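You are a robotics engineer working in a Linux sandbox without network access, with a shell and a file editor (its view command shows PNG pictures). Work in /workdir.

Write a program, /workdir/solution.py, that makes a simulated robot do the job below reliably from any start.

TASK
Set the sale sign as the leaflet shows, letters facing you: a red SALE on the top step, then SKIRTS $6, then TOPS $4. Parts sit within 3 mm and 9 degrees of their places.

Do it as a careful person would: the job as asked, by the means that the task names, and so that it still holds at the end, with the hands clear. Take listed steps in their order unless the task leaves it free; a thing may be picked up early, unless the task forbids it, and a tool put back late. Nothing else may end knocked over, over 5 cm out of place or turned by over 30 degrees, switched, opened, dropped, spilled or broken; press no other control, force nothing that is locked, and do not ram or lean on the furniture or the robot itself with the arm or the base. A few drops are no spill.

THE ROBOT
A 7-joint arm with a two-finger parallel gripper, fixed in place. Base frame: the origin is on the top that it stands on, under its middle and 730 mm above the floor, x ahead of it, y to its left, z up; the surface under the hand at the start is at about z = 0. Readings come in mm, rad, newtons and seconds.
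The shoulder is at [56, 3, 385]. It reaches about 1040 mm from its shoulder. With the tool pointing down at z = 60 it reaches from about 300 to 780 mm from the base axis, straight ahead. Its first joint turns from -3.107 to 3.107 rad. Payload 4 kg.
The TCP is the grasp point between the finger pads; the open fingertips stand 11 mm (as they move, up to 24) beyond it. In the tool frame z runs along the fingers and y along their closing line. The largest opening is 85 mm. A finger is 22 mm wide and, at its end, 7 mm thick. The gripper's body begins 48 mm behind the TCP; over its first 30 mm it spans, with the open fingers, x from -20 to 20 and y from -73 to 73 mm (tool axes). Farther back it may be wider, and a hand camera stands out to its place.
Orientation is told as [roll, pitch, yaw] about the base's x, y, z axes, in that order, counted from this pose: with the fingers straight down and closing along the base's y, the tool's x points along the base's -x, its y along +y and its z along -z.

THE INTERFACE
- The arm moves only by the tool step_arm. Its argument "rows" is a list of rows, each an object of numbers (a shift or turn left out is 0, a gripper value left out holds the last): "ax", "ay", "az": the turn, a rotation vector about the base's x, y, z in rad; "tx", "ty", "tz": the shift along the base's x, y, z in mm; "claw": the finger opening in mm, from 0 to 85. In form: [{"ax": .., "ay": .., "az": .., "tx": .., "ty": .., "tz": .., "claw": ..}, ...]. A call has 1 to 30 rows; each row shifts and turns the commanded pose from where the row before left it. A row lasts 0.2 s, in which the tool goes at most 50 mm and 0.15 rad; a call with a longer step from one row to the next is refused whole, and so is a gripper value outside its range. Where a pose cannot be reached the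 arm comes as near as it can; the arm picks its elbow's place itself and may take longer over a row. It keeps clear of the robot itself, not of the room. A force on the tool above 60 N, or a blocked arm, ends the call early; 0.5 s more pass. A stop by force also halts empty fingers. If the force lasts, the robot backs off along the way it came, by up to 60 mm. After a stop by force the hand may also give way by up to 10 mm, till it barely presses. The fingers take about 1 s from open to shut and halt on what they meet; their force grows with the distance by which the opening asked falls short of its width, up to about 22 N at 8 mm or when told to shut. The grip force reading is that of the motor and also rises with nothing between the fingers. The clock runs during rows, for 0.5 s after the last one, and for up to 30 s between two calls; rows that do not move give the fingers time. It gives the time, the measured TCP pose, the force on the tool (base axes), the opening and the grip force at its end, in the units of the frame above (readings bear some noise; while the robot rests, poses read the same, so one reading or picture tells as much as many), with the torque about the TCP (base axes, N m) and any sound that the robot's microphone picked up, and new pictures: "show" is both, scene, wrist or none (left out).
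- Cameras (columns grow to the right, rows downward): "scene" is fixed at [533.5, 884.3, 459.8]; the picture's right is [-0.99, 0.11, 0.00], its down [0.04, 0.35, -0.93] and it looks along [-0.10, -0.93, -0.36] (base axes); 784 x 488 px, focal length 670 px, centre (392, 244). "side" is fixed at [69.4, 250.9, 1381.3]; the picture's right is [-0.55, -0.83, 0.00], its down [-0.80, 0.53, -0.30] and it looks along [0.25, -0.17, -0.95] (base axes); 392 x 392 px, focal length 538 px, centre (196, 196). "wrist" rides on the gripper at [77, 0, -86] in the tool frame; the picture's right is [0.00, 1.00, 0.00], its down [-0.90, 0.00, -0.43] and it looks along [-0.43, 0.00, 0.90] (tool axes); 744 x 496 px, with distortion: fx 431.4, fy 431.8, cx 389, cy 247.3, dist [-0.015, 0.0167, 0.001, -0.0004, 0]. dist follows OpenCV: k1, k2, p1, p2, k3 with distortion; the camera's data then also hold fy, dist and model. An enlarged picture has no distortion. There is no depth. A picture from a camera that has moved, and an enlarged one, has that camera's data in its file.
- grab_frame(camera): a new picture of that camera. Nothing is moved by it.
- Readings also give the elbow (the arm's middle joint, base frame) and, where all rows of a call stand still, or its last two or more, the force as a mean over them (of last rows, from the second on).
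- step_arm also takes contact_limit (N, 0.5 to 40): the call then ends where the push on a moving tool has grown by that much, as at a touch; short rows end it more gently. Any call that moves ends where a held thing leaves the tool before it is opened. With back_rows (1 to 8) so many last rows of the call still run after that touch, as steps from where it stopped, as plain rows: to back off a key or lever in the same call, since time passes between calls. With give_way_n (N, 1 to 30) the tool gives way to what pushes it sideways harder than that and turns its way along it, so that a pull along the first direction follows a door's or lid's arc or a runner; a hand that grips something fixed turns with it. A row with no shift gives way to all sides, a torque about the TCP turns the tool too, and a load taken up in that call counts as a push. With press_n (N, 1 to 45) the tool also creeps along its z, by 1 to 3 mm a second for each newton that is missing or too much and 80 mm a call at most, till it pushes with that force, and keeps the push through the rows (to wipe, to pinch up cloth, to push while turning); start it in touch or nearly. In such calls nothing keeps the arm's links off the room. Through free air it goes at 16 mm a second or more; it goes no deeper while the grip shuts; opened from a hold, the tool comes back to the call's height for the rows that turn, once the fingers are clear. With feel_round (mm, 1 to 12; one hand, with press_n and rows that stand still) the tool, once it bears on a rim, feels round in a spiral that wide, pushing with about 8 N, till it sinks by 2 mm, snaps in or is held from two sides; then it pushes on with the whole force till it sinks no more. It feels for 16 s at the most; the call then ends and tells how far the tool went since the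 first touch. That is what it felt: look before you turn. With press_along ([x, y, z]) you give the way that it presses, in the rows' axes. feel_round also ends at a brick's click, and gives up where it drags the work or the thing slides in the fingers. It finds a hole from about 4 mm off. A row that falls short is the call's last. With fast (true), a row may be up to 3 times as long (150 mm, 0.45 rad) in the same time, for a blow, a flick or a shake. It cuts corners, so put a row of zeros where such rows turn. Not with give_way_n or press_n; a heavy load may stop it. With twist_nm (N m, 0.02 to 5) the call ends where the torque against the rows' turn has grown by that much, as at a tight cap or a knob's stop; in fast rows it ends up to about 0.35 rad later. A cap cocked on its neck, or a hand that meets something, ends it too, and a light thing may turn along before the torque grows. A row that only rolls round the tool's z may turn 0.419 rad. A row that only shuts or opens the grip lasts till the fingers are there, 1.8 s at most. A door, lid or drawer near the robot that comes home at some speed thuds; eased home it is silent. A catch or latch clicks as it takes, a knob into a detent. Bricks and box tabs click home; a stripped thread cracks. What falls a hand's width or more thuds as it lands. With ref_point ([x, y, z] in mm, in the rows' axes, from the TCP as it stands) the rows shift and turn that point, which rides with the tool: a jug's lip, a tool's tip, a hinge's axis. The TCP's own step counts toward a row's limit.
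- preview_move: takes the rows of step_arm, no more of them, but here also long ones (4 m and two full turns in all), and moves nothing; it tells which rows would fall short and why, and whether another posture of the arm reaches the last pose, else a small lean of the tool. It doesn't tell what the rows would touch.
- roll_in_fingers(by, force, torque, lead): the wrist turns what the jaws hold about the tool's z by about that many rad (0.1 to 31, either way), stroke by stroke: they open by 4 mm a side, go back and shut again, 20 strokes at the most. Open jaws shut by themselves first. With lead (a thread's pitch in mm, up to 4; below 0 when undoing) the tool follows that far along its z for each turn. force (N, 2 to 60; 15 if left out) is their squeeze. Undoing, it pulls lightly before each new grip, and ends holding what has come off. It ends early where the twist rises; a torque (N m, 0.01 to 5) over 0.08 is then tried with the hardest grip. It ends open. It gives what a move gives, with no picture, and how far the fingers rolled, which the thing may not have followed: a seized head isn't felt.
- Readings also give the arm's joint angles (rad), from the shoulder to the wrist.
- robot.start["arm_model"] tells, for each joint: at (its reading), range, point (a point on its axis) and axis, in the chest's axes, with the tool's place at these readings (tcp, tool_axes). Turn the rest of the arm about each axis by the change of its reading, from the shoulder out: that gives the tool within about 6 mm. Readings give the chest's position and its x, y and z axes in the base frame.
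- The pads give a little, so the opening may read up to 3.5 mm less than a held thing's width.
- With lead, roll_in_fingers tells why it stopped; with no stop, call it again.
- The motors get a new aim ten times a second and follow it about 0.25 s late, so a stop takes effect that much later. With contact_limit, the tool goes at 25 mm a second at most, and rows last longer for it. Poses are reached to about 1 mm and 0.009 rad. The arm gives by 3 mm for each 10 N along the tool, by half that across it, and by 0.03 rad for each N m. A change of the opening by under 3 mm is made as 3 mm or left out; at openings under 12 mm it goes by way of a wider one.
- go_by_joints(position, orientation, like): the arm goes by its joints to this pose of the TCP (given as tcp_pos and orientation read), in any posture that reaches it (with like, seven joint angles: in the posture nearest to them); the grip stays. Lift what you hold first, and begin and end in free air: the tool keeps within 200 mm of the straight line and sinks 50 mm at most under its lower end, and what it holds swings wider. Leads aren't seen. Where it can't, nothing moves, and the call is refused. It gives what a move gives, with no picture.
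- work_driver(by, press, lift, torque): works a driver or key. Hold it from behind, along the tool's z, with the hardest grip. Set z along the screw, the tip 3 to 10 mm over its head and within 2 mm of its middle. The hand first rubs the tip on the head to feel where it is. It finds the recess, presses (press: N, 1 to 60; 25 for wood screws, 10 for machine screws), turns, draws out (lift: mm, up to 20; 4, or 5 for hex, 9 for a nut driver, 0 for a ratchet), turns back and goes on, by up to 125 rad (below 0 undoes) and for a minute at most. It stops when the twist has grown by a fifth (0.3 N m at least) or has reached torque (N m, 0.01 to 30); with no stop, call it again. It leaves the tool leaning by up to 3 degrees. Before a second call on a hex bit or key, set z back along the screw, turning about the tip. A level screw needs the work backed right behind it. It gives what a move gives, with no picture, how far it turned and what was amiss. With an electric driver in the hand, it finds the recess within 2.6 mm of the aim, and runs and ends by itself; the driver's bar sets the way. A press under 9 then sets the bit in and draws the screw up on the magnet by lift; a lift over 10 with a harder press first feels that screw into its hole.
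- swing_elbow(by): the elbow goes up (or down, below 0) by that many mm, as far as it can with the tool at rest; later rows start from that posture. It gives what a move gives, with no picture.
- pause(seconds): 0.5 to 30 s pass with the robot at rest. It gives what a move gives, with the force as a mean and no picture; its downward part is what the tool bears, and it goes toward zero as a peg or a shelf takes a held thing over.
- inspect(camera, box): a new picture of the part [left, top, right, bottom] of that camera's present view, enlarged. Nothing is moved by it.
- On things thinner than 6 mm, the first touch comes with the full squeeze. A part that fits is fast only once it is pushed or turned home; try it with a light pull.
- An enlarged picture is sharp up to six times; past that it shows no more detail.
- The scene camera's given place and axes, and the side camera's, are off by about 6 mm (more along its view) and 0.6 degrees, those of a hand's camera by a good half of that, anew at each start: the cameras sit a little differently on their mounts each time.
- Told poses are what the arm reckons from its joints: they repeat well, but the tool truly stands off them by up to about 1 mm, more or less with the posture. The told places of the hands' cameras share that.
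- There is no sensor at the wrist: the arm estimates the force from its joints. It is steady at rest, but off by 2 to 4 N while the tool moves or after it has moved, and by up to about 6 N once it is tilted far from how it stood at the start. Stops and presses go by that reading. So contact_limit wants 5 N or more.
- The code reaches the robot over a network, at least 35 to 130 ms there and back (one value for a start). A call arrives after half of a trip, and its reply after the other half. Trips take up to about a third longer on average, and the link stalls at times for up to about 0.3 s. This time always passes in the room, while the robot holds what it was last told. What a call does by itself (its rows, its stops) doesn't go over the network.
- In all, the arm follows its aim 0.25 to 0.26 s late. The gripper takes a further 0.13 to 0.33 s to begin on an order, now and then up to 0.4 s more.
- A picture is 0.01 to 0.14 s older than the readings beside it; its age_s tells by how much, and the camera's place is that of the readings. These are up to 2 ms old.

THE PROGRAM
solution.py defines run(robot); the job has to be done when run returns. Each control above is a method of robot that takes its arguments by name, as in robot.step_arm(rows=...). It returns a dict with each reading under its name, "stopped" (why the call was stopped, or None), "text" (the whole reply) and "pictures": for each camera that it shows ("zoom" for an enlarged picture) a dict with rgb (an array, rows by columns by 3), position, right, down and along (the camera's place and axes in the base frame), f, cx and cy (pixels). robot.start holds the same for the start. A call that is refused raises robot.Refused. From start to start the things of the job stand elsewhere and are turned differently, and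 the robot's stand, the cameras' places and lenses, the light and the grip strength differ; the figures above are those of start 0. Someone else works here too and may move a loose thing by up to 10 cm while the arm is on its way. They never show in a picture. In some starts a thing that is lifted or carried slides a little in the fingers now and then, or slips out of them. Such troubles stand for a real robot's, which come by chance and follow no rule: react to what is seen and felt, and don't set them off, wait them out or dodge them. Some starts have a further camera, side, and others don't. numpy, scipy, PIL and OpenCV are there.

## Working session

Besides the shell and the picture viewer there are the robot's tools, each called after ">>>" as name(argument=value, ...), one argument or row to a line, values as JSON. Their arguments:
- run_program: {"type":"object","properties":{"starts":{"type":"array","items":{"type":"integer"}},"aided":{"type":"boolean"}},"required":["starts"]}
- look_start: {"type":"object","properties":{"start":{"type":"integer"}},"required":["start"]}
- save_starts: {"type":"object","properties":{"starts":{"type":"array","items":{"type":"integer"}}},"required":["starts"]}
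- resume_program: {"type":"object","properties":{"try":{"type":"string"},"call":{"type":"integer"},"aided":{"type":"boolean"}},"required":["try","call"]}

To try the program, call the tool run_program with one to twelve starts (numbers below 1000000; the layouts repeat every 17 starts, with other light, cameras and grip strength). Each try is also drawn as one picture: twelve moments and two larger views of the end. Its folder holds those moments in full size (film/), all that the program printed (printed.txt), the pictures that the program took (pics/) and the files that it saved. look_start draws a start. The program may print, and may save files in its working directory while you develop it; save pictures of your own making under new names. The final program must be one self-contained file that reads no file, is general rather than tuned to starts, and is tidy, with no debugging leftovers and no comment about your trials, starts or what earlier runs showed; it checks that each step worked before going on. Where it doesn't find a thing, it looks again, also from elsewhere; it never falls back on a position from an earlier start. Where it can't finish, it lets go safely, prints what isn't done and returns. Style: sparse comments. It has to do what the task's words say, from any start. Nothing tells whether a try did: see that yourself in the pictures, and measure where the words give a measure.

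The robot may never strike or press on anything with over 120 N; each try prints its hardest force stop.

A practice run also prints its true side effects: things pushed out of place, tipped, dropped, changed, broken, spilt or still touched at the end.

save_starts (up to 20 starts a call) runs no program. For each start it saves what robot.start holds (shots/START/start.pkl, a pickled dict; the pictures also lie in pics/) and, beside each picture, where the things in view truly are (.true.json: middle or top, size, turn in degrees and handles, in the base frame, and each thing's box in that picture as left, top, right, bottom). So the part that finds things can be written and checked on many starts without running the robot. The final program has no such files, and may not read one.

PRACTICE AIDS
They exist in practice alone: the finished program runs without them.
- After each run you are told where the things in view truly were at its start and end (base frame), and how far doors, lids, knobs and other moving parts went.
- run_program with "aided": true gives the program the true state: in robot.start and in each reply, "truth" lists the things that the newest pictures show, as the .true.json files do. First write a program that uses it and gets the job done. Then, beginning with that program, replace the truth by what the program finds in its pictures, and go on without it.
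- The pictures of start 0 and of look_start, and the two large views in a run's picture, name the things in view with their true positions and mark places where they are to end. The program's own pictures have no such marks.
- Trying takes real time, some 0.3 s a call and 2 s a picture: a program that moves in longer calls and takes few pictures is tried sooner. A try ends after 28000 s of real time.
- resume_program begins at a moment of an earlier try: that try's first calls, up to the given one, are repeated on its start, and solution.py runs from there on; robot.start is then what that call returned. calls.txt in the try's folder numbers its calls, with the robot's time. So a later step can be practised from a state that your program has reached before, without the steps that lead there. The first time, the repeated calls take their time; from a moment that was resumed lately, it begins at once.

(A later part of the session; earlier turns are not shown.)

View /workdir/v/scene0.png

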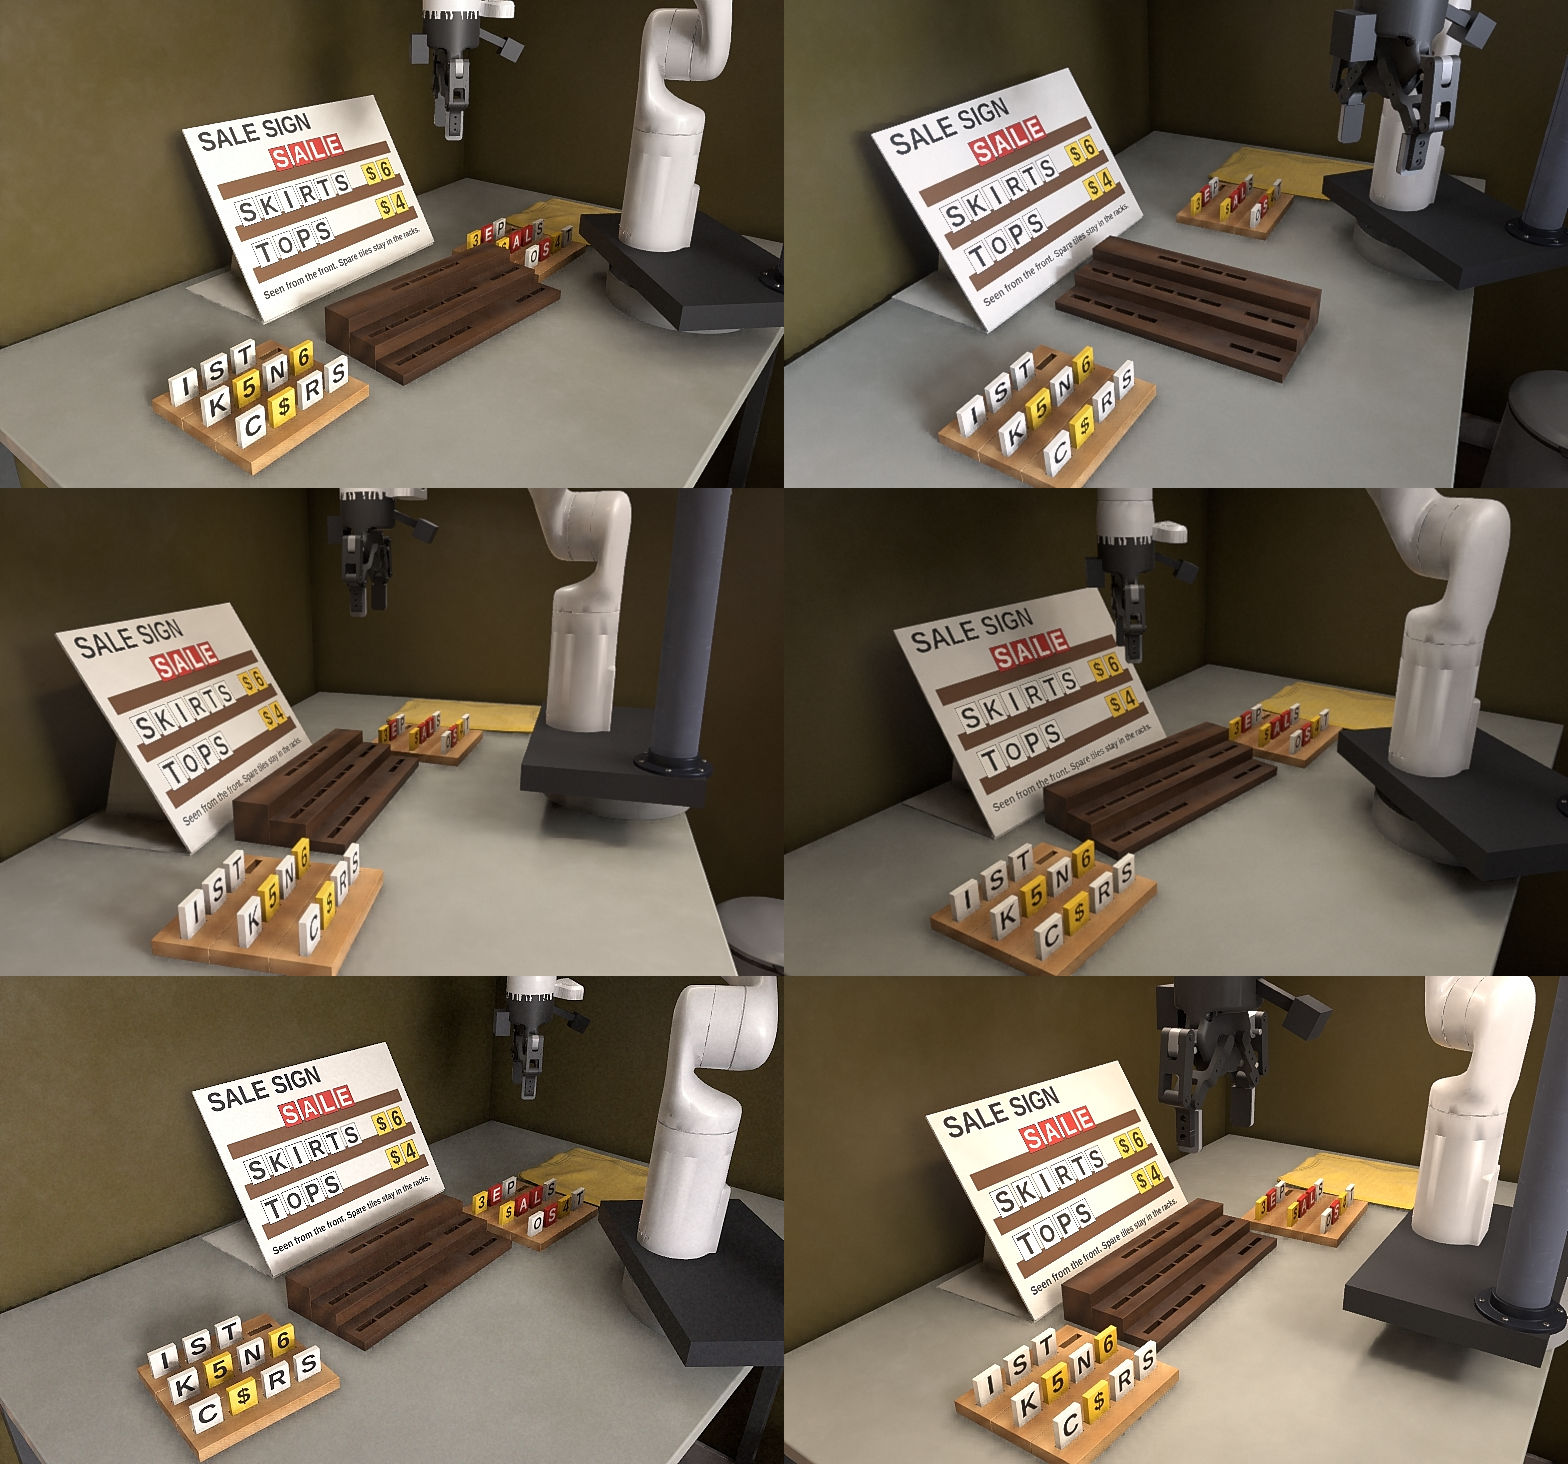

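View /workdir/v/scene1.png

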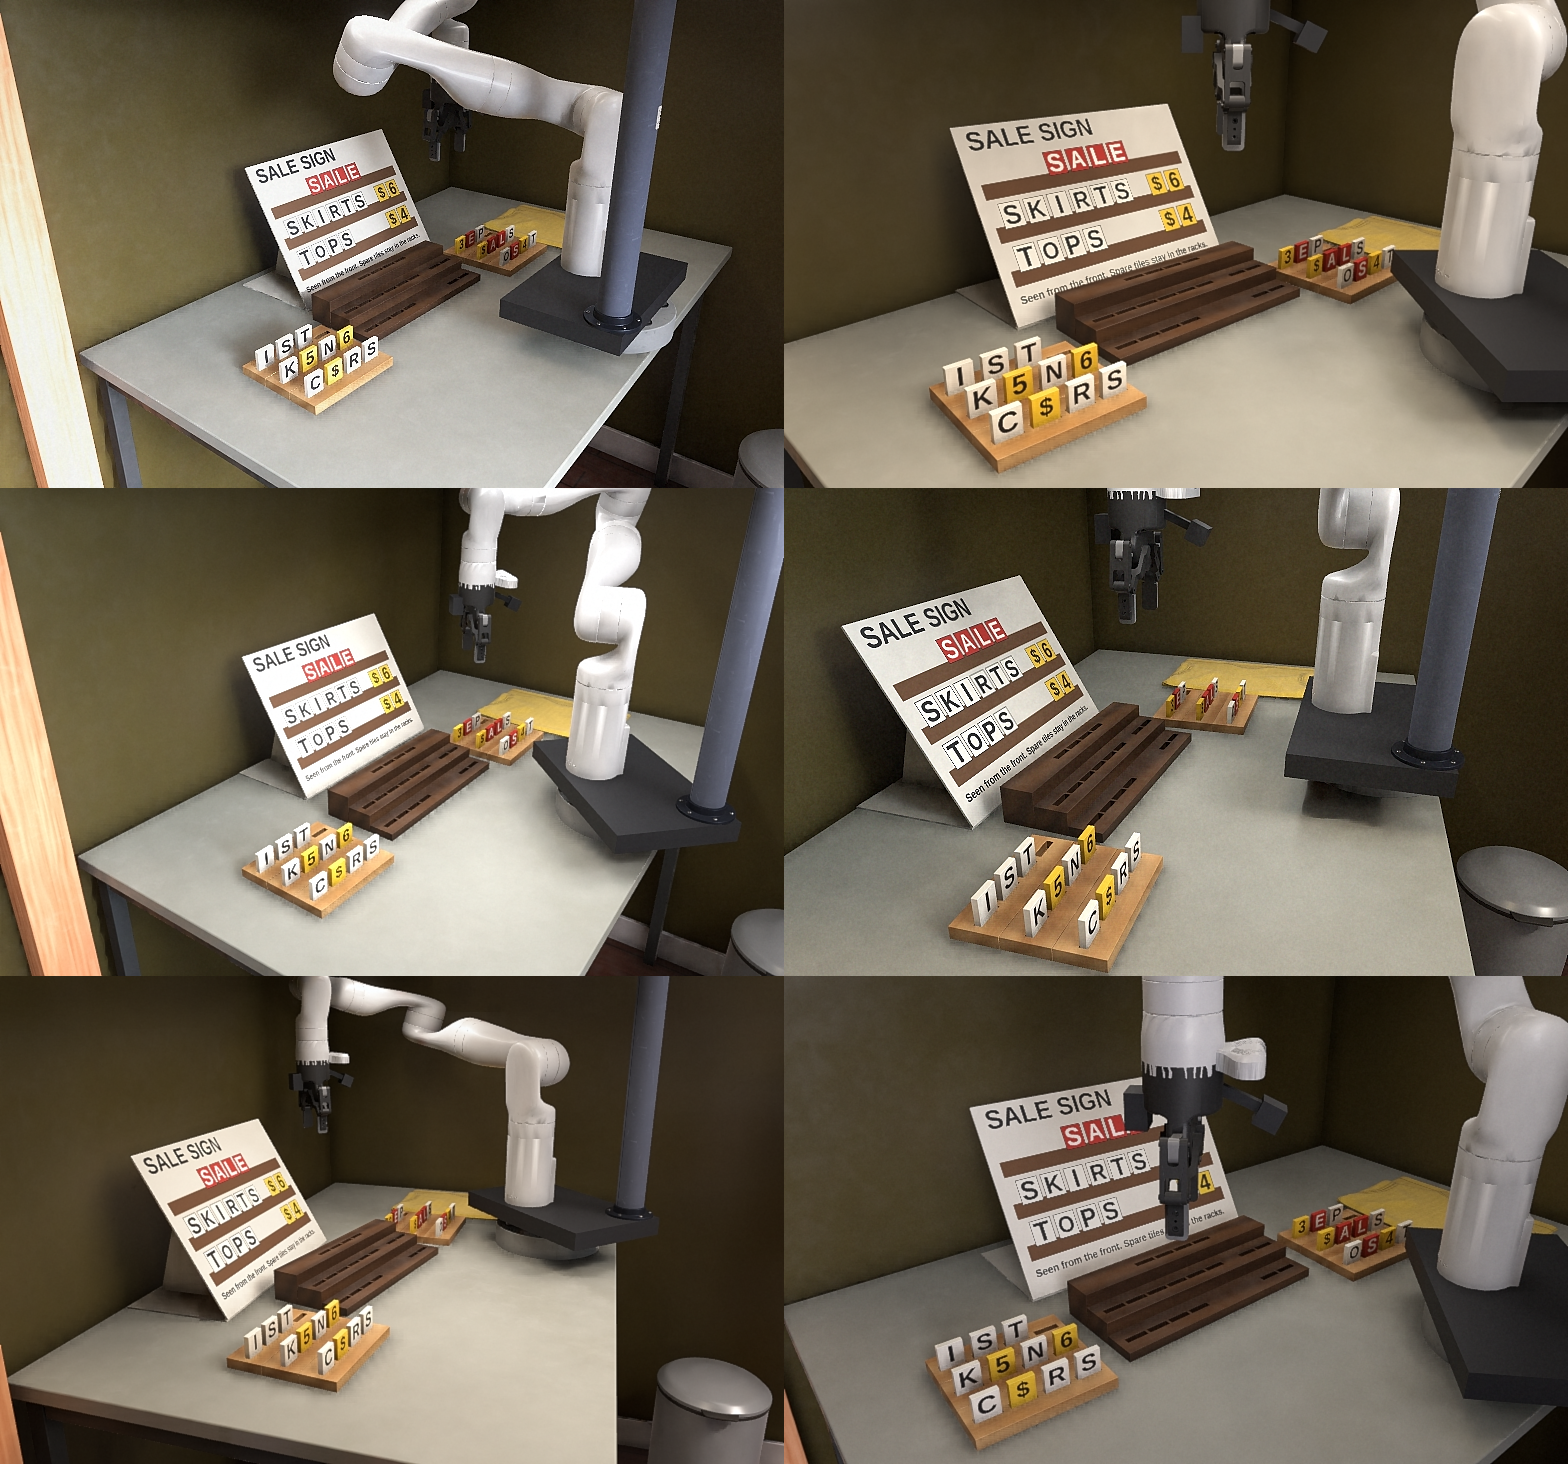

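View /workdir/v/scene2.png

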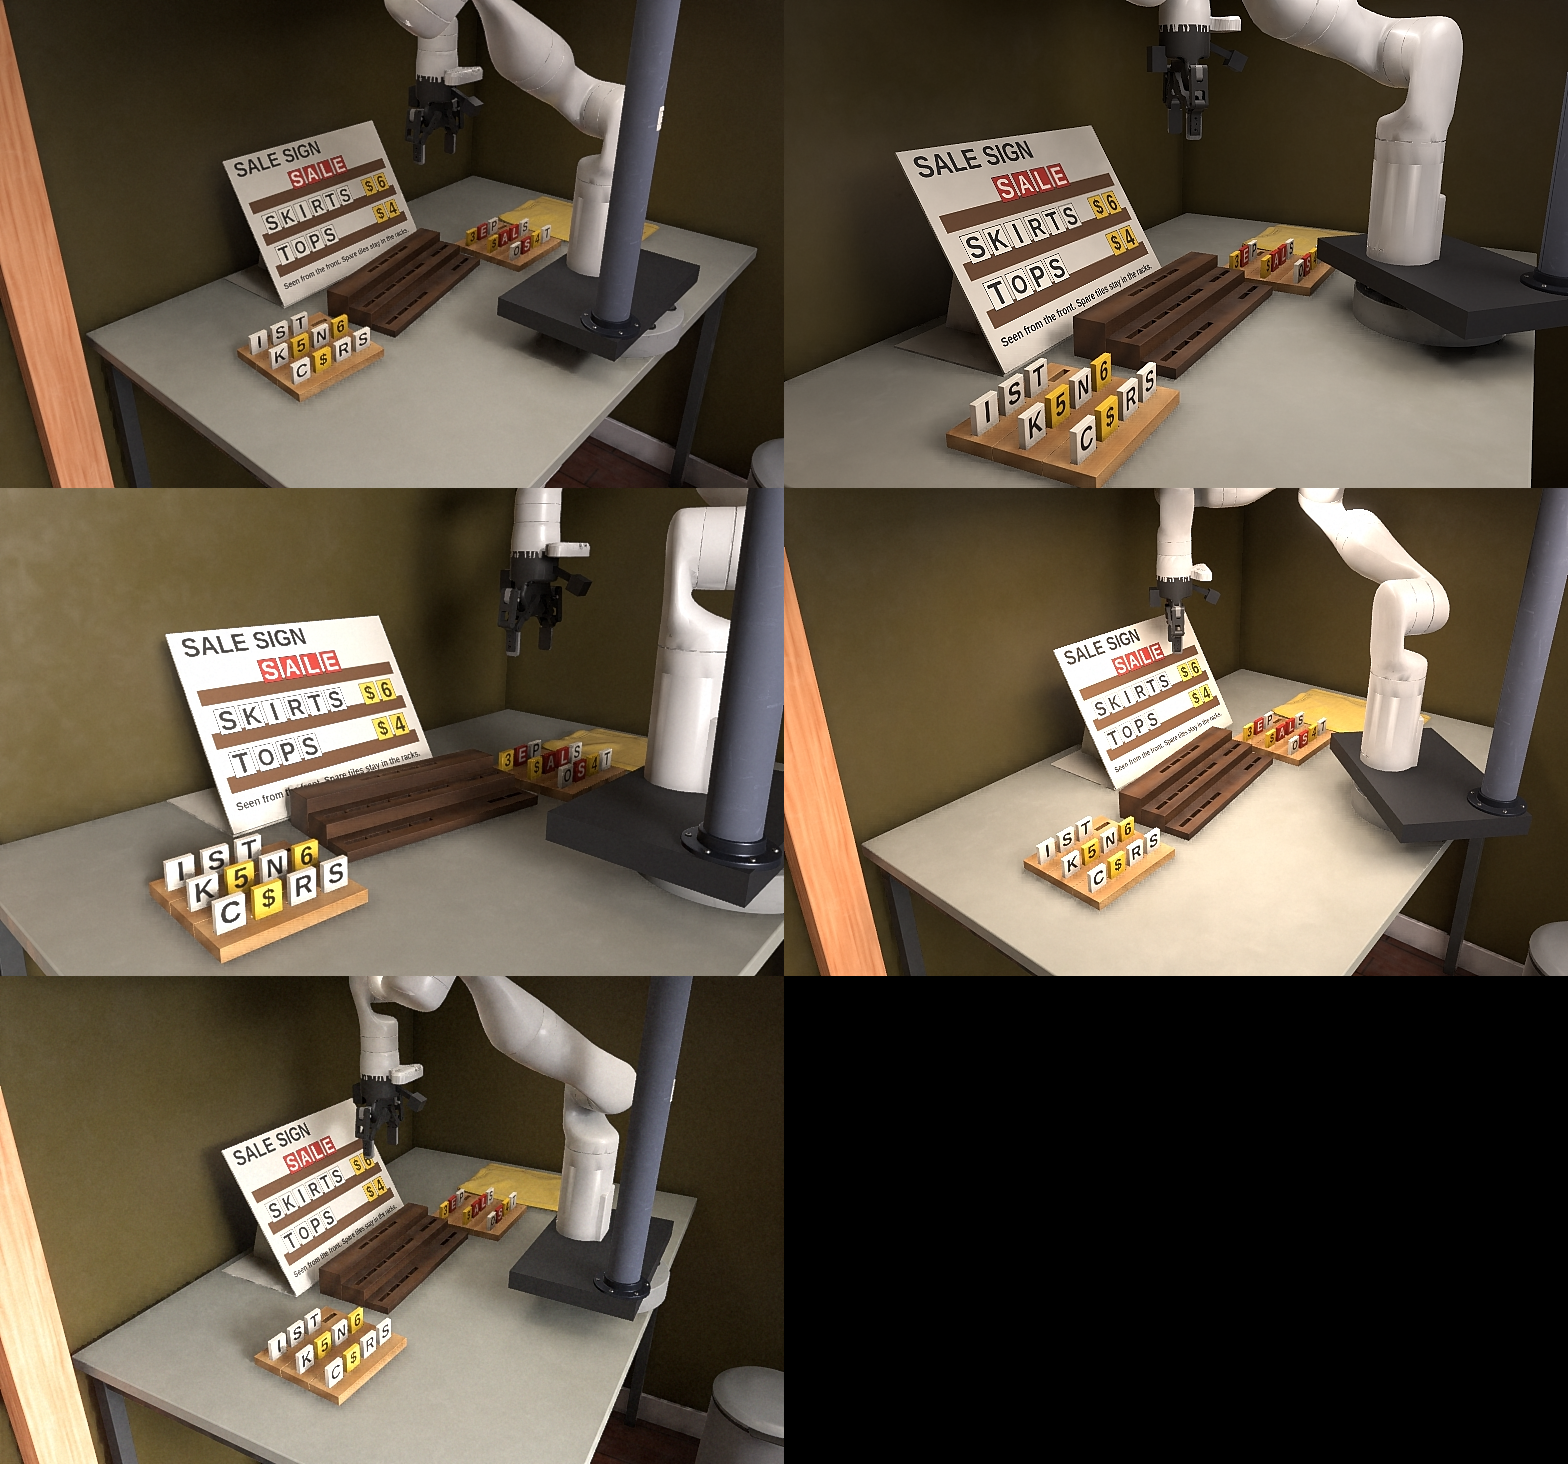

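View /workdir/v/wrist0.png

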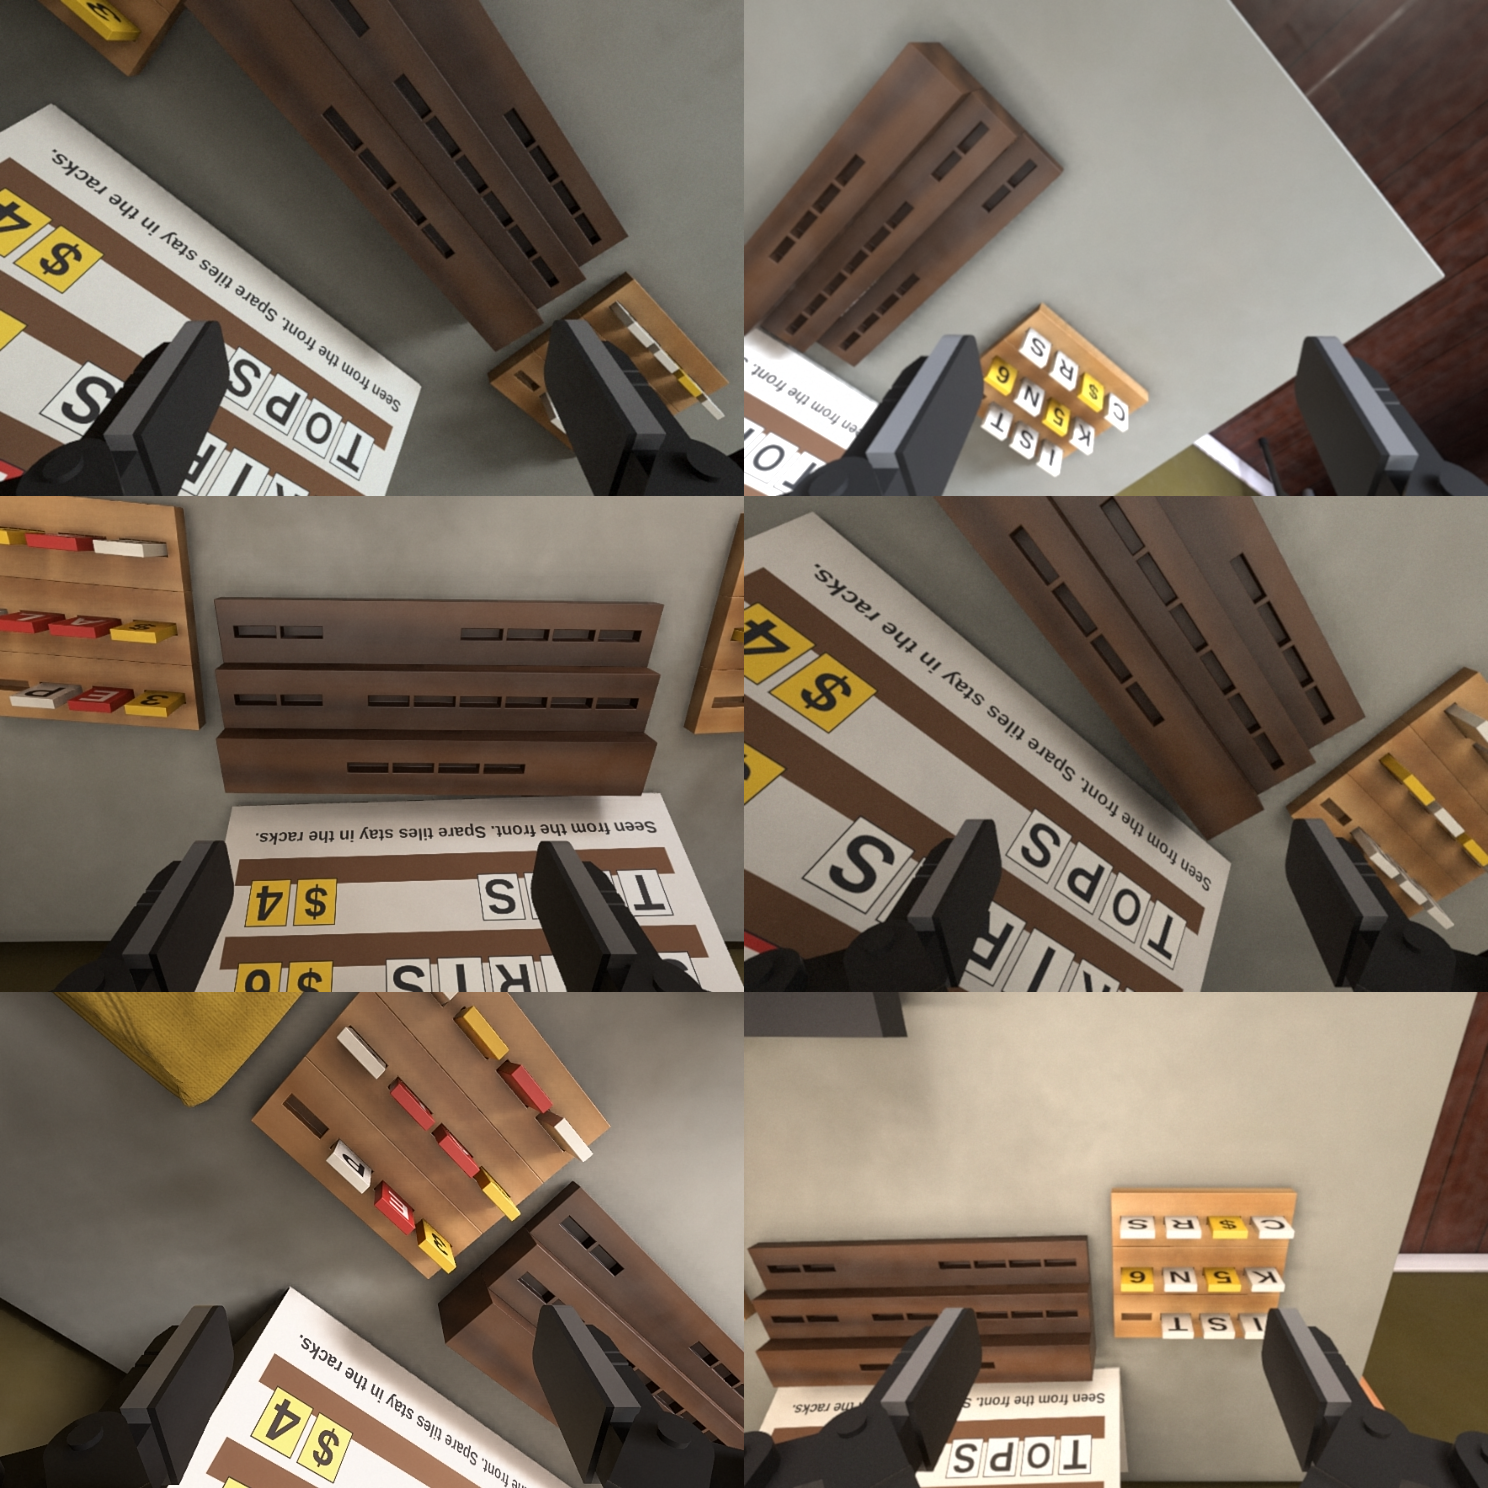

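```bash
cd /workdir; cat > dump.py <<'E'
import json,glob,numpy as np,pickle
for i in range(17):
    th={}
    for f in glob.glob(f'shots/{i}/pics/*.true.json'):
        for t in json.load(open(f))['things']:
            th[(t['name'],tuple(t['centre']))]=t
    names={}
    for (n,c),t in th.items(): names.setdefault(n,[]).append(t)
    s=pickle.load(open(f'shots/{i}/start.pkl','rb'))
    print('start',i,'tcp',s['tcp_pos'],'q',s['joint angles'], 'chest', s['chest position'], s['arm_model']['point'][:2])
    for n,L in names.items():
        if 'tile' not in n:
            for t in L: print('   ',n,t['centre'],t['size'],t['yaw'],t['foot_top_z'],{k:v for k,v in t.items() if k not in ('name','centre','size','yaw','tilt','foot_top_z','box')})
    T=[t for n,L in names.items() if 'tile' in n for t in L]
    P=np.array([t['centre'] for t in T])
    print('    tiles',len(T),'yaws',sorted(set(t['yaw'] for t in T)),'r',np.round(np.hypot(P[:,0],P[:,1]).min()),np.round(np.hypot(P[:,0],P[:,1]).max()), 'z',set(P[:,2]), 'x',P[:,0].min(),P[:,0].max(),'y',P[:,1].min(),P[:,1].max())
E
python3 dump.py
```

```text
start 0 tcp [372.8, -8.2, 280.5] q [-2.173, -0.749, -1.468, 2.086, -0.791, 1.264, -2.103] chest [0.1, -0.2, 384.9] [[60.0, 0.0, -128.3], [55.6, 3.0, 0.0]]
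    sign block [366.0, 34.0, 28.0] [350.0, 150.0, 56.0] -141.0 [0.0, 56.0] {}
    tiles 15 yaws [-135.0, -134.0] r 228.0 745.0 z {np.float64(27.0)} x 111.0 709.0 y -261.0 268.0
start 1 tcp [355.8, 303.9, 330.4] q [0.709, 0.351, -0.117, 1.686, 0.045, 1.105, 2.302] chest [-0.0, -0.1, 385.0] [[60.0, 0.0, -128.3], [63.5, -4.1, 0.0]]
    sign block [452.0, 55.0, 28.0] [350.0, 150.0, 56.0] 132.0 [0.0, 56.0] {}
    tiles 15 yaws [-138.0, -135.0] r 278.0 780.0 z {np.float64(27.0)} x 147.0 755.0 y -297.0 240.0
start 2 tcp [353.1, 101.5, 279.7] q [1.319, 1.054, 1.979, 2.147, -0.922, 1.593, -2.199] chest [0.0, -0.0, 384.9] [[60.0, 0.0, -128.3], [65.2, -1.3, 0.0]]
    sign block [389.0, 143.0, 28.0] [350.0, 150.0, 56.0] -90.0 [0.0, 56.0] {}
    tiles 15 yaws [-95.0, -87.0] r 287.0 656.0 z {np.float64(27.0)} x 266.0 393.0 y -205.0 529.0
start 3 tcp [424.2, -178.5, 233.5] q [0.379, 0.857, 1.414, 1.936, -0.92, 1.218, -1.763] chest [-0.1, -0.1, 384.7] [[60.0, 0.0, -128.3], [62.0, -5.0, 0.0]]
    sign block [369.0, -166.0, 28.0] [350.0, 150.0, 56.0] -145.0 [0.0, 56.0] {}
    tiles 15 yaws [-135.0, -133.0] r 292.0 650.0 z {np.float64(27.0)} x 41.0 644.0 y -403.0 125.0
start 4 tcp [217.3, -307.4, 233.0] q [-1.965, 1.082, -1.649, 2.065, 1.101, 1.407, 3.06] chest [-0.1, -0.1, 384.6] [[60.0, 0.0, -128.3], [55.0, 2.1, 0.0]]
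    sign block [415.0, -82.0, 28.0] [350.0, 150.0, 56.0] -131.0 [0.0, 56.0] {}
    tiles 15 yaws [-141.0, -135.0] r 277.0 730.0 z {np.float64(27.0)} x 111.0 714.0 y -332.0 195.0
start 5 tcp [199.3, 376.3, 318.7] q [1.155, 0.314, -0.075, 1.782, 0.028, 1.045, 1.901] chest [0.0, -0.0, 384.9] [[60.0, 0.0, -128.3], [64.9, -2.2, 0.0]]
    sign block [389.0, 158.0, 28.0] [350.0, 150.0, 56.0] -89.0 [0.0, 56.0] {}
    tiles 15 yaws [-90.0, -86.0] r 280.0 651.0 z {np.float64(27.0)} x 265.0 404.0 y -219.0 512.0
start 6 tcp [376.2, -1.5, 275.1] q [0.859, 1.292, 2.154, 2.136, -0.998, 1.874, -1.689] chest [0.0, 0.0, 384.7] [[60.0, 0.0, -128.3], [64.1, -3.5, 0.0]]
    sign block [373.0, 160.0, 28.0] [350.0, 150.0, 56.0] -93.0 [0.0, 56.0] {}
    tiles 15 yaws [-93.0, -90.0] r 292.0 643.0 z {np.float64(27.0)} x 269.0 393.0 y -220.0 512.0
start 7 tcp [374.1, 43.3, 298.5] q [-0.812, 0.415, -1.241, 2.04, 0.471, 1.011, 2.478] chest [-0.0, -0.1, 384.8] [[60.0, 0.0, -128.3], [56.1, -3.7, 0.0]]
    sign block [417.0, -137.0, 28.0] [350.0, 150.0, 56.0] -139.0 [0.0, 56.0] {}
    tiles 15 yaws [-140.0, -137.0] r 262.0 684.0 z {np.float64(27.0)} x 71.0 676.0 y -348.0 150.0
start 8 tcp [195.0, -321.7, 233.0] q [1.073, -1.22, 1.344, 2.108, 1.155, 1.576, 3.06] chest [-0.1, 0.0, 384.8] [[60.0, 0.0, -128.3], [64.7, -2.6, 0.0]]
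    sign block [357.0, -152.0, 28.0] [350.0, 150.0, 56.0] -137.0 [0.0, 56.0] {}
    tiles 15 yaws [-137.0, -135.0] r 292.0 657.0 z {np.float64(27.0)} x 41.0 652.0 y -403.0 125.0
start 9 tcp [334.9, 169.7, 271.1] q [1.583, 0.829, 1.738, 2.128, -0.85, 1.316, -2.63] chest [0.1, -0.2, 384.9] [[60.0, 0.0, -128.3], [65.4, 0.1, 0.0]]
    sign block [395.0, 158.0, 28.0] [350.0, 150.0, 56.0] -94.0 [0.0, 56.0] {}
    tiles 15 yaws [-90.0, -89.0] r 269.0 648.0 z {np.float64(27.0)} x 254.0 388.0 y -219.0 519.0
start 10 tcp [380.9, -387.2, 233.2] q [-1.497, 1.396, -1.801, 1.536, 1.4, 1.803, 3.06] chest [0.1, 0.1, 384.7] [[60.0, 0.0, -128.3], [54.6, -0.4, 0.0]]
    sign block [435.0, -11.0, 28.0] [350.0, 150.0, 56.0] -147.0 [0.0, 56.0] {}
    tiles 15 yaws [-140.0, -135.0] r 228.0 753.0 z {np.float64(27.0)} x 111.0 718.0 y -261.0 271.0
start 11 tcp [418.0, 196.0, 261.1] q [0.145, 0.457, -0.49, 1.843, 0.269, 0.906, 2.382] chest [-0.2, -0.0, 384.8] [[60.0, 0.0, -128.3], [60.8, -5.3, 0.0]]
    sign block [431.0, -66.0, 28.0] [350.0, 150.0, 56.0] -133.0 [0.0, 56.0] {}
    tiles 15 yaws [-137.0] r 256.0 731.0 z {np.float64(27.0)} x 95.0 713.0 y -316.0 204.0
start 12 tcp [354.5, 98.4, 280.4] q [1.311, 1.051, 1.979, 2.145, -0.922, 1.59, -2.19] chest [-0.1, 0.0, 384.7] [[60.0, 0.0, -128.3], [65.2, -1.4, 0.0]]
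    sign block [375.0, 146.0, 28.0] [350.0, 150.0, 56.0] -80.0 [0.0, 56.0] {}
    tiles 15 yaws [-94.0, -90.0] r 292.0 645.0 z {np.float64(27.0)} x 277.0 403.0 y -220.0 508.0
start 13 tcp [331.4, -179.0, 275.5] q [0.265, 1.307, 2.154, 2.112, -1.019, 1.899, -1.121] chest [0.2, 0.2, 384.9] [[60.0, 0.0, -128.3], [61.4, -5.2, 0.0]]
    sign block [357.0, -89.0, 28.0] [350.0, 150.0, 56.0] -134.0 [0.0, 56.0] {}
    tiles 15 yaws [-134.0, -132.0] r 217.0 669.0 z {np.float64(27.0)} x 38.0 649.0 y -318.0 200.0
start 14 tcp [363.7, -97.7, 233.1] q [-1.22, 0.998, -1.623, 2.143, 1.052, 1.311, 2.272] chest [0.1, 0.2, 384.7] [[60.0, 0.0, -128.3], [55.0, -1.8, 0.0]]
    sign block [382.0, 140.0, 28.0] [350.0, 150.0, 56.0] -99.0 [0.0, 56.0] {}
    tiles 15 yaws [-94.0, -90.0] r 292.0 654.0 z {np.float64(27.0)} x 277.0 404.0 y -220.0 518.0
start 15 tcp [408.8, -357.6, 233.1] q [-1.449, 1.182, -1.515, 1.546, 1.178, 1.529, 3.061] chest [0.1, 0.2, 384.9] [[60.0, 0.0, -128.3], [54.7, -0.7, 0.0]]
    sign block [383.0, -114.0, 28.0] [350.0, 150.0, 56.0] -128.0 [0.0, 56.0] {}
    tiles 15 yaws [-135.0] r 279.0 683.0 z {np.float64(27.0)} x 76.0 673.0 y -367.0 159.0
start 16 tcp [451.0, 88.8, 233.1] q [-2.121, -1.035, -1.553, 1.892, -1.052, 1.422, -2.304] chest [-0.1, 0.0, 384.8] [[60.0, 0.0, -128.3], [55.4, 2.8, 0.0]]
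    sign block [386.0, 129.0, 28.0] [350.0, 150.0, 56.0] -90.0 [0.0, 56.0] {}
    tiles 15 yaws [-95.0, -90.0] r 292.0 644.0 z {np.float64(27.0)} x 268.0 394.0 y -220.0 514.0
```

>>> look_start(
  start=1,
)

```text
time: 0.0
tcp_pos: [355.8, 303.9, 330.4]
orientation: [0.002, -0.002, 0.0]
wrist_force: [0.0, 0.0, 0.0]
wrist_torque: [0.0, 0.0, 0.0]
grip_width: 85.2
gripper_force: 0.1
joint angles: [0.709, 0.351, -0.117, 1.686, 0.045, 1.105, 2.302]
elbow: [173.2, 89.9, 780.0]
chest position: [-0.0, -0.1, 385.0]
chest axes: [[1.0, 0.0004, 0.0], [-0.0004, 1.0, 0.0], [0.0, 0.0, 1.0]]
pictures: runs/002_start1/pics/000_scene.png, runs/002_start1/pics/000_wrist.png, runs/002_start1/pics/000_side.png
```

View /workdir/runs/002_start1/pics/000_scene.png

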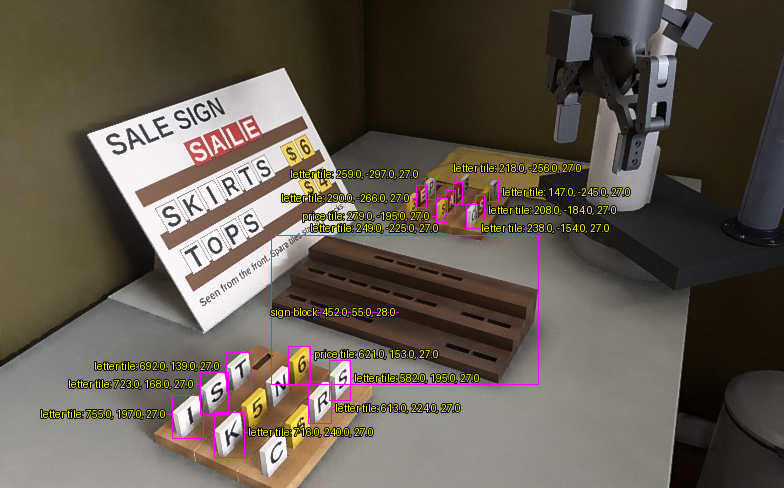

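View /workdir/shots/1/pics/000_side.png

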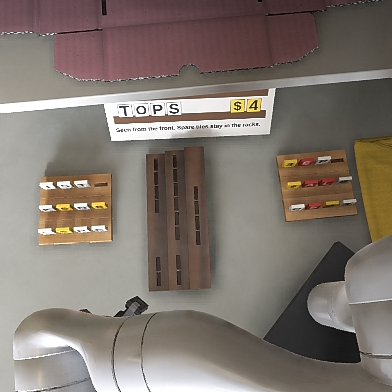

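```bash
cd /workdir; cat > lib.py <<'E'
import json,glob,pickle,numpy as np,cv2
def load(i):
    return pickle.load(open(f'/workdir/shots/{i}/start.pkl','rb'))
def truth(i):
    th={}
    for f in sorted(glob.glob(f'/workdir/shots/{i}/pics/*.true.json')):
        for t in json.load(open(f))['things']:
            th[(t['name'],tuple(t['centre']))]=t
    return list(th.values())
def proj(c,P):
    P=np.asarray(P,float); d=P-np.asarray(c['position'])
    z=d@np.asarray(c['along']); x=d@np.asarray(c['right'])/z; y=d@np.asarray(c['down'])/z
    if c.get('dist') is not None:
        k1,k2,p1,p2,k3=c['dist']; r=x*x+y*y; g=1+k1*r+k2*r*r+k3*r**3
        x,y=x*g+2*p1*x*y+p2*(r+2*x*x), y*g+p1*(r+2*y*y)+2*p2*x*y
    return np.stack([c['f']*x+c['cx'],c.get('fy',c['f'])*y+c['cy']],-1)
def ray(c,uv):
    uv=np.asarray(uv,float)
    x=(uv[...,0]-c['cx'])/c['f']; y=(uv[...,1]-c['cy'])/c.get('fy',c['f'])
    return x[...,None]*np.asarray(c['right'])+y[...,None]*np.asarray(c['down'])+np.asarray(c['along'])
def onz(c,uv,z):
    r=ray(c,uv); p=np.asarray(c['position']); return p+r*((z-p[2])/r[...,2])[...,None]
def Rz(a): return np.array([[np.cos(a),-np.sin(a),0],[np.sin(a),np.cos(a),0],[0,0,1]])
def rect(c,o,yaw,z,xr,yr,s):
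    xs=np.arange(xr[0],xr[1],1/s); ys=np.arange(yr[1],yr[0],-1/s)
    X,Y=np.meshgrid(xs,ys); P=np.stack([X,Y,0*X+z],-1)@Rz(yaw).T+np.array([o[0],o[1],0])
    uv=proj(c,P).astype(np.float32)
    return cv2.remap(c['rgb'],uv[...,0],uv[...,1],cv2.INTER_CUBIC)
def save(n,im): cv2.imwrite(f'/workdir/v/{n}.png',im[:,:,::-1] if im.ndim==3 else im)
E
python3 -c "
from lib import *
L=[]
for i in range(17):
    s=load(i); L.append(s['pictures']['side']['rgb'])
save('side',np.vstack([np.hstack(L[0:4]),np.hstack(L[4:8]),np.hstack(L[8:12])]))
"
```

```text
(no output)
```

View /workdir/v/side.png

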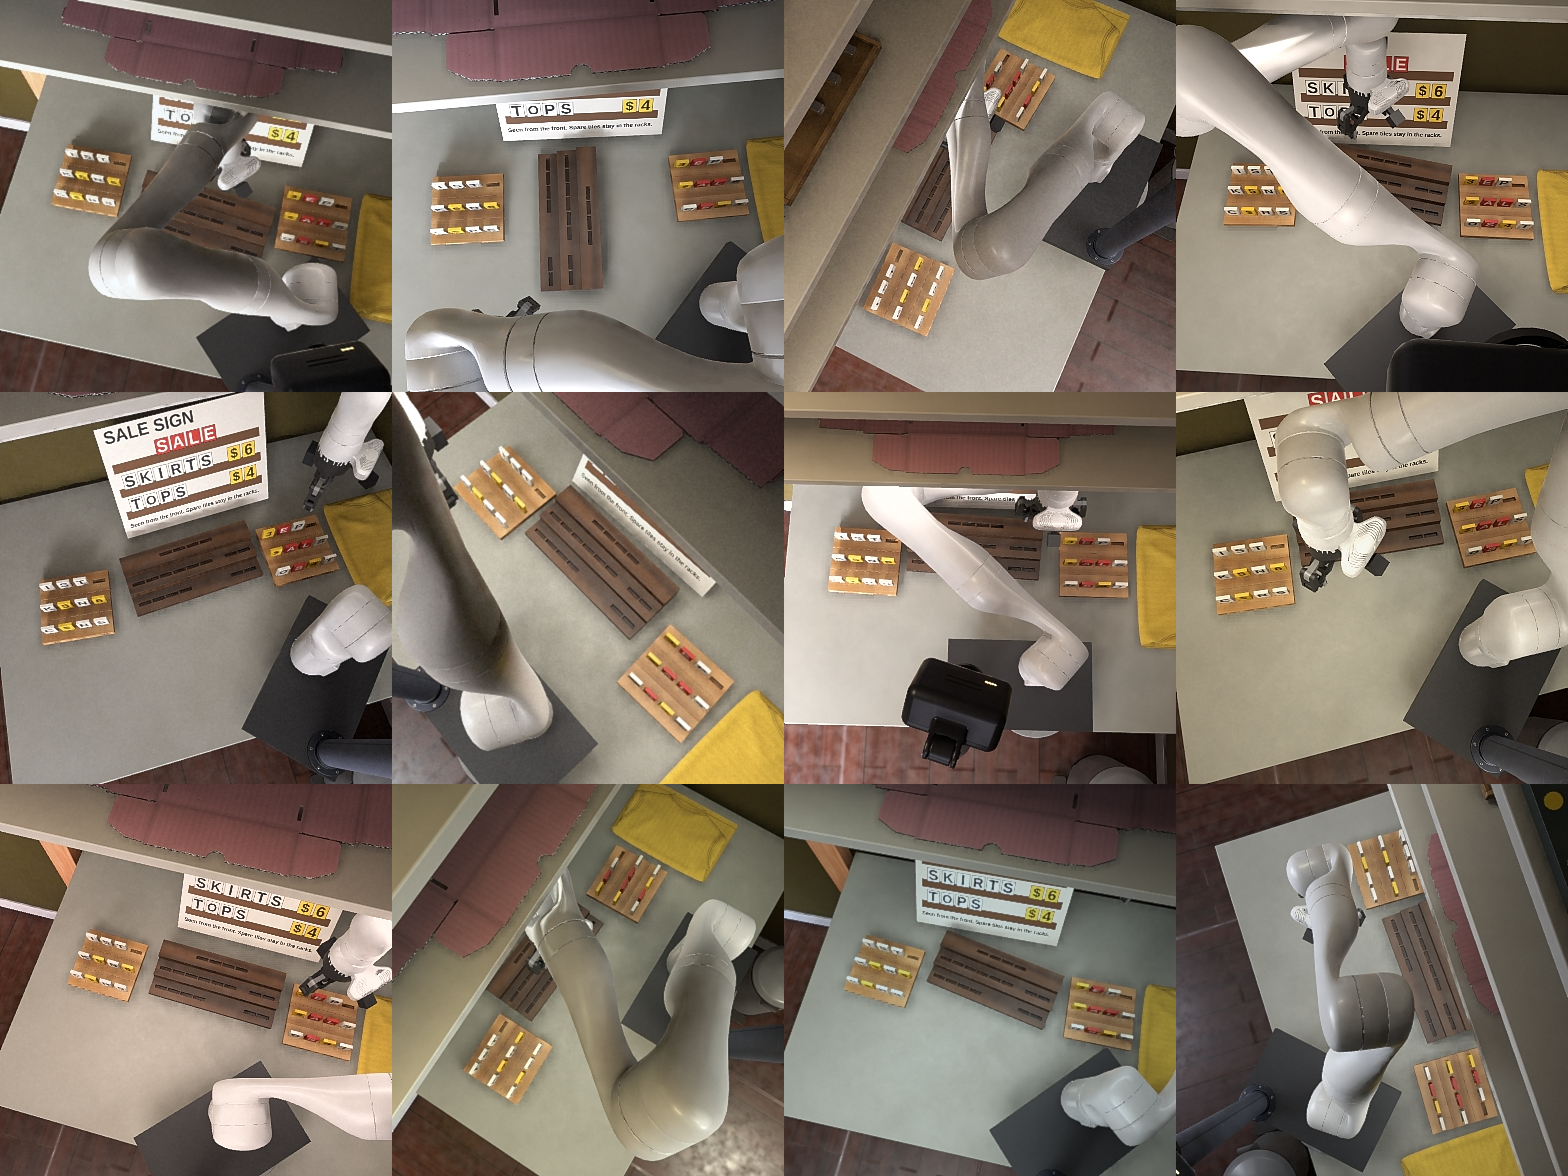

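```bash
cd /workdir; python3 -c "
from lib import *
for i in range(17):
    T=truth(i); b=T[0]
    P=np.array([t['centre'] for t in T[1:]]); 
    ym=np.mean([t['yaw'] for t in T[1:]]); yaw=np.radians(-90 if ym>-110 else -135)
    Q=P@Rz(yaw); B=np.array(b['centre'])@Rz(yaw)
    m=Q[:,0].mean(); l=Q[Q[:,0]<m]; r=Q[Q[:,0]>m]
    o=(l.mean(0)+r.mean(0))/2
    print(i,round(np.degrees(yaw)),'L',np.round(l.mean(0)-o)[:2],'R',np.round(r.mean(0)-o)[:2],'block',np.round(B-o)[:2],round(b['yaw']-np.degrees(yaw)),'robot',np.round(np.array([60,0,0])@Rz(yaw)-o)[:2],np.round(o[:2]), 'side',np.round(load(i)['pictures']['side']['position']@Rz(yaw)-o*[1,1,0]))
s=load(2); c=s['pictures']['wrist']; b=truth(2)[0]
L=[rect(c,b['centre'],np.radians(b['yaw']),z,(-190,190),(-90,90),4) for z in (20,38,56)]
save('r',np.vstack([L[2][:300],L[1][220:500],L[0][420:]]))
"
```

```text
0 -135 L [-294.    7.] R [294.  -7.] block [ 17. -50.] -6 robot [ 258. -242.] [-300.  285.] side [  74. -413. 1381.]
1 -135 L [-301.    7.] R [301.  -7.] block [-52. -54.] 267 robot [ 264. -293.] [-307.  335.] side [ -21. -248. 1063.]
2 -90 L [-296.   10.] R [296. -10.] block [19. 57.] 0 robot [ 162. -272.] [-162.  332.] side [-307. -202. 1380.]
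3 -135 L [-295.   10.] R [295. -10.] block [ 7. 41.] -10 robot [ 109. -295.] [-151.  337.] side [  17. -423. 1003.]
4 -135 L [-296.    7.] R [296.  -7.] block [17. 17.] 4 robot [ 210. -292.] [-252.  335.] side [ -85. -392. 1008.]
5 -90 L [-292.   17.] R [292. -17.] block [-6. 52.] 1 robot [ 152. -277.] [-152.  337.] side [ 248. -200. 1032.]
6 -90 L [-295.    5.] R [295.  -5.] block [-10.  40.] -3 robot [ 150. -273.] [-150.  333.] side [  12. -334. 1401.]
7 -135 L [-287.   19.] R [287. -19.] block [ 5. 63.] -4 robot [ 161. -287.] [-203.  329.] side [ -95. -334. 1017.]
8 -135 L [-299.   11.] R [299. -11.] block [10. 21.] -2 robot [ 112. -297.] [-155.  339.] side [  40. -291. 1051.]
9 -90 L [-297.   16.] R [297. -16.] block [-4. 73.] -4 robot [ 154. -262.] [-154.  322.] side [-152. -154. 1058.]
10 -135 L [-299.    7.] R [299.  -7.] block [ 5. 30.] -12 robot [ 263. -242.] [-305.  285.] side [  32. -287. 1025.]
11 -135 L [-298.   17.] R [298. -17.] block [-4. 30.] 2 robot [ 212. -279.] [-255.  321.] side [  90. -164. 1425.]
12 -90 L [-292.   11.] R [292. -11.] block [ 1. 36.] 10 robot [ 147. -279.] [-147.  339.] side [ 232. -233. 1027.]
13 -135 L [-295.   17.] R [295. -17.] block [19. 33.] 1 robot [ 166. -240.] [-208.  282.] side [-116. -309. 1404.]
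14 -90 L [-297.   11.] R [297. -11.] block [13. 43.] -9 robot [ 153. -279.] [-153.  339.] side [ -25. -265. 1056.]
15 -135 L [-293.    8.] R [293.  -8.] block [ 9. 16.] 7 robot [ 157. -293.] [-199.  335.] side [-198. -319. 1002.]
16 -90 L [-295.    6.] R [295.  -6.] block [22. 52.] 0 robot [ 151. -274.] [-151.  334.] side [-205. -474. 1343.]
```

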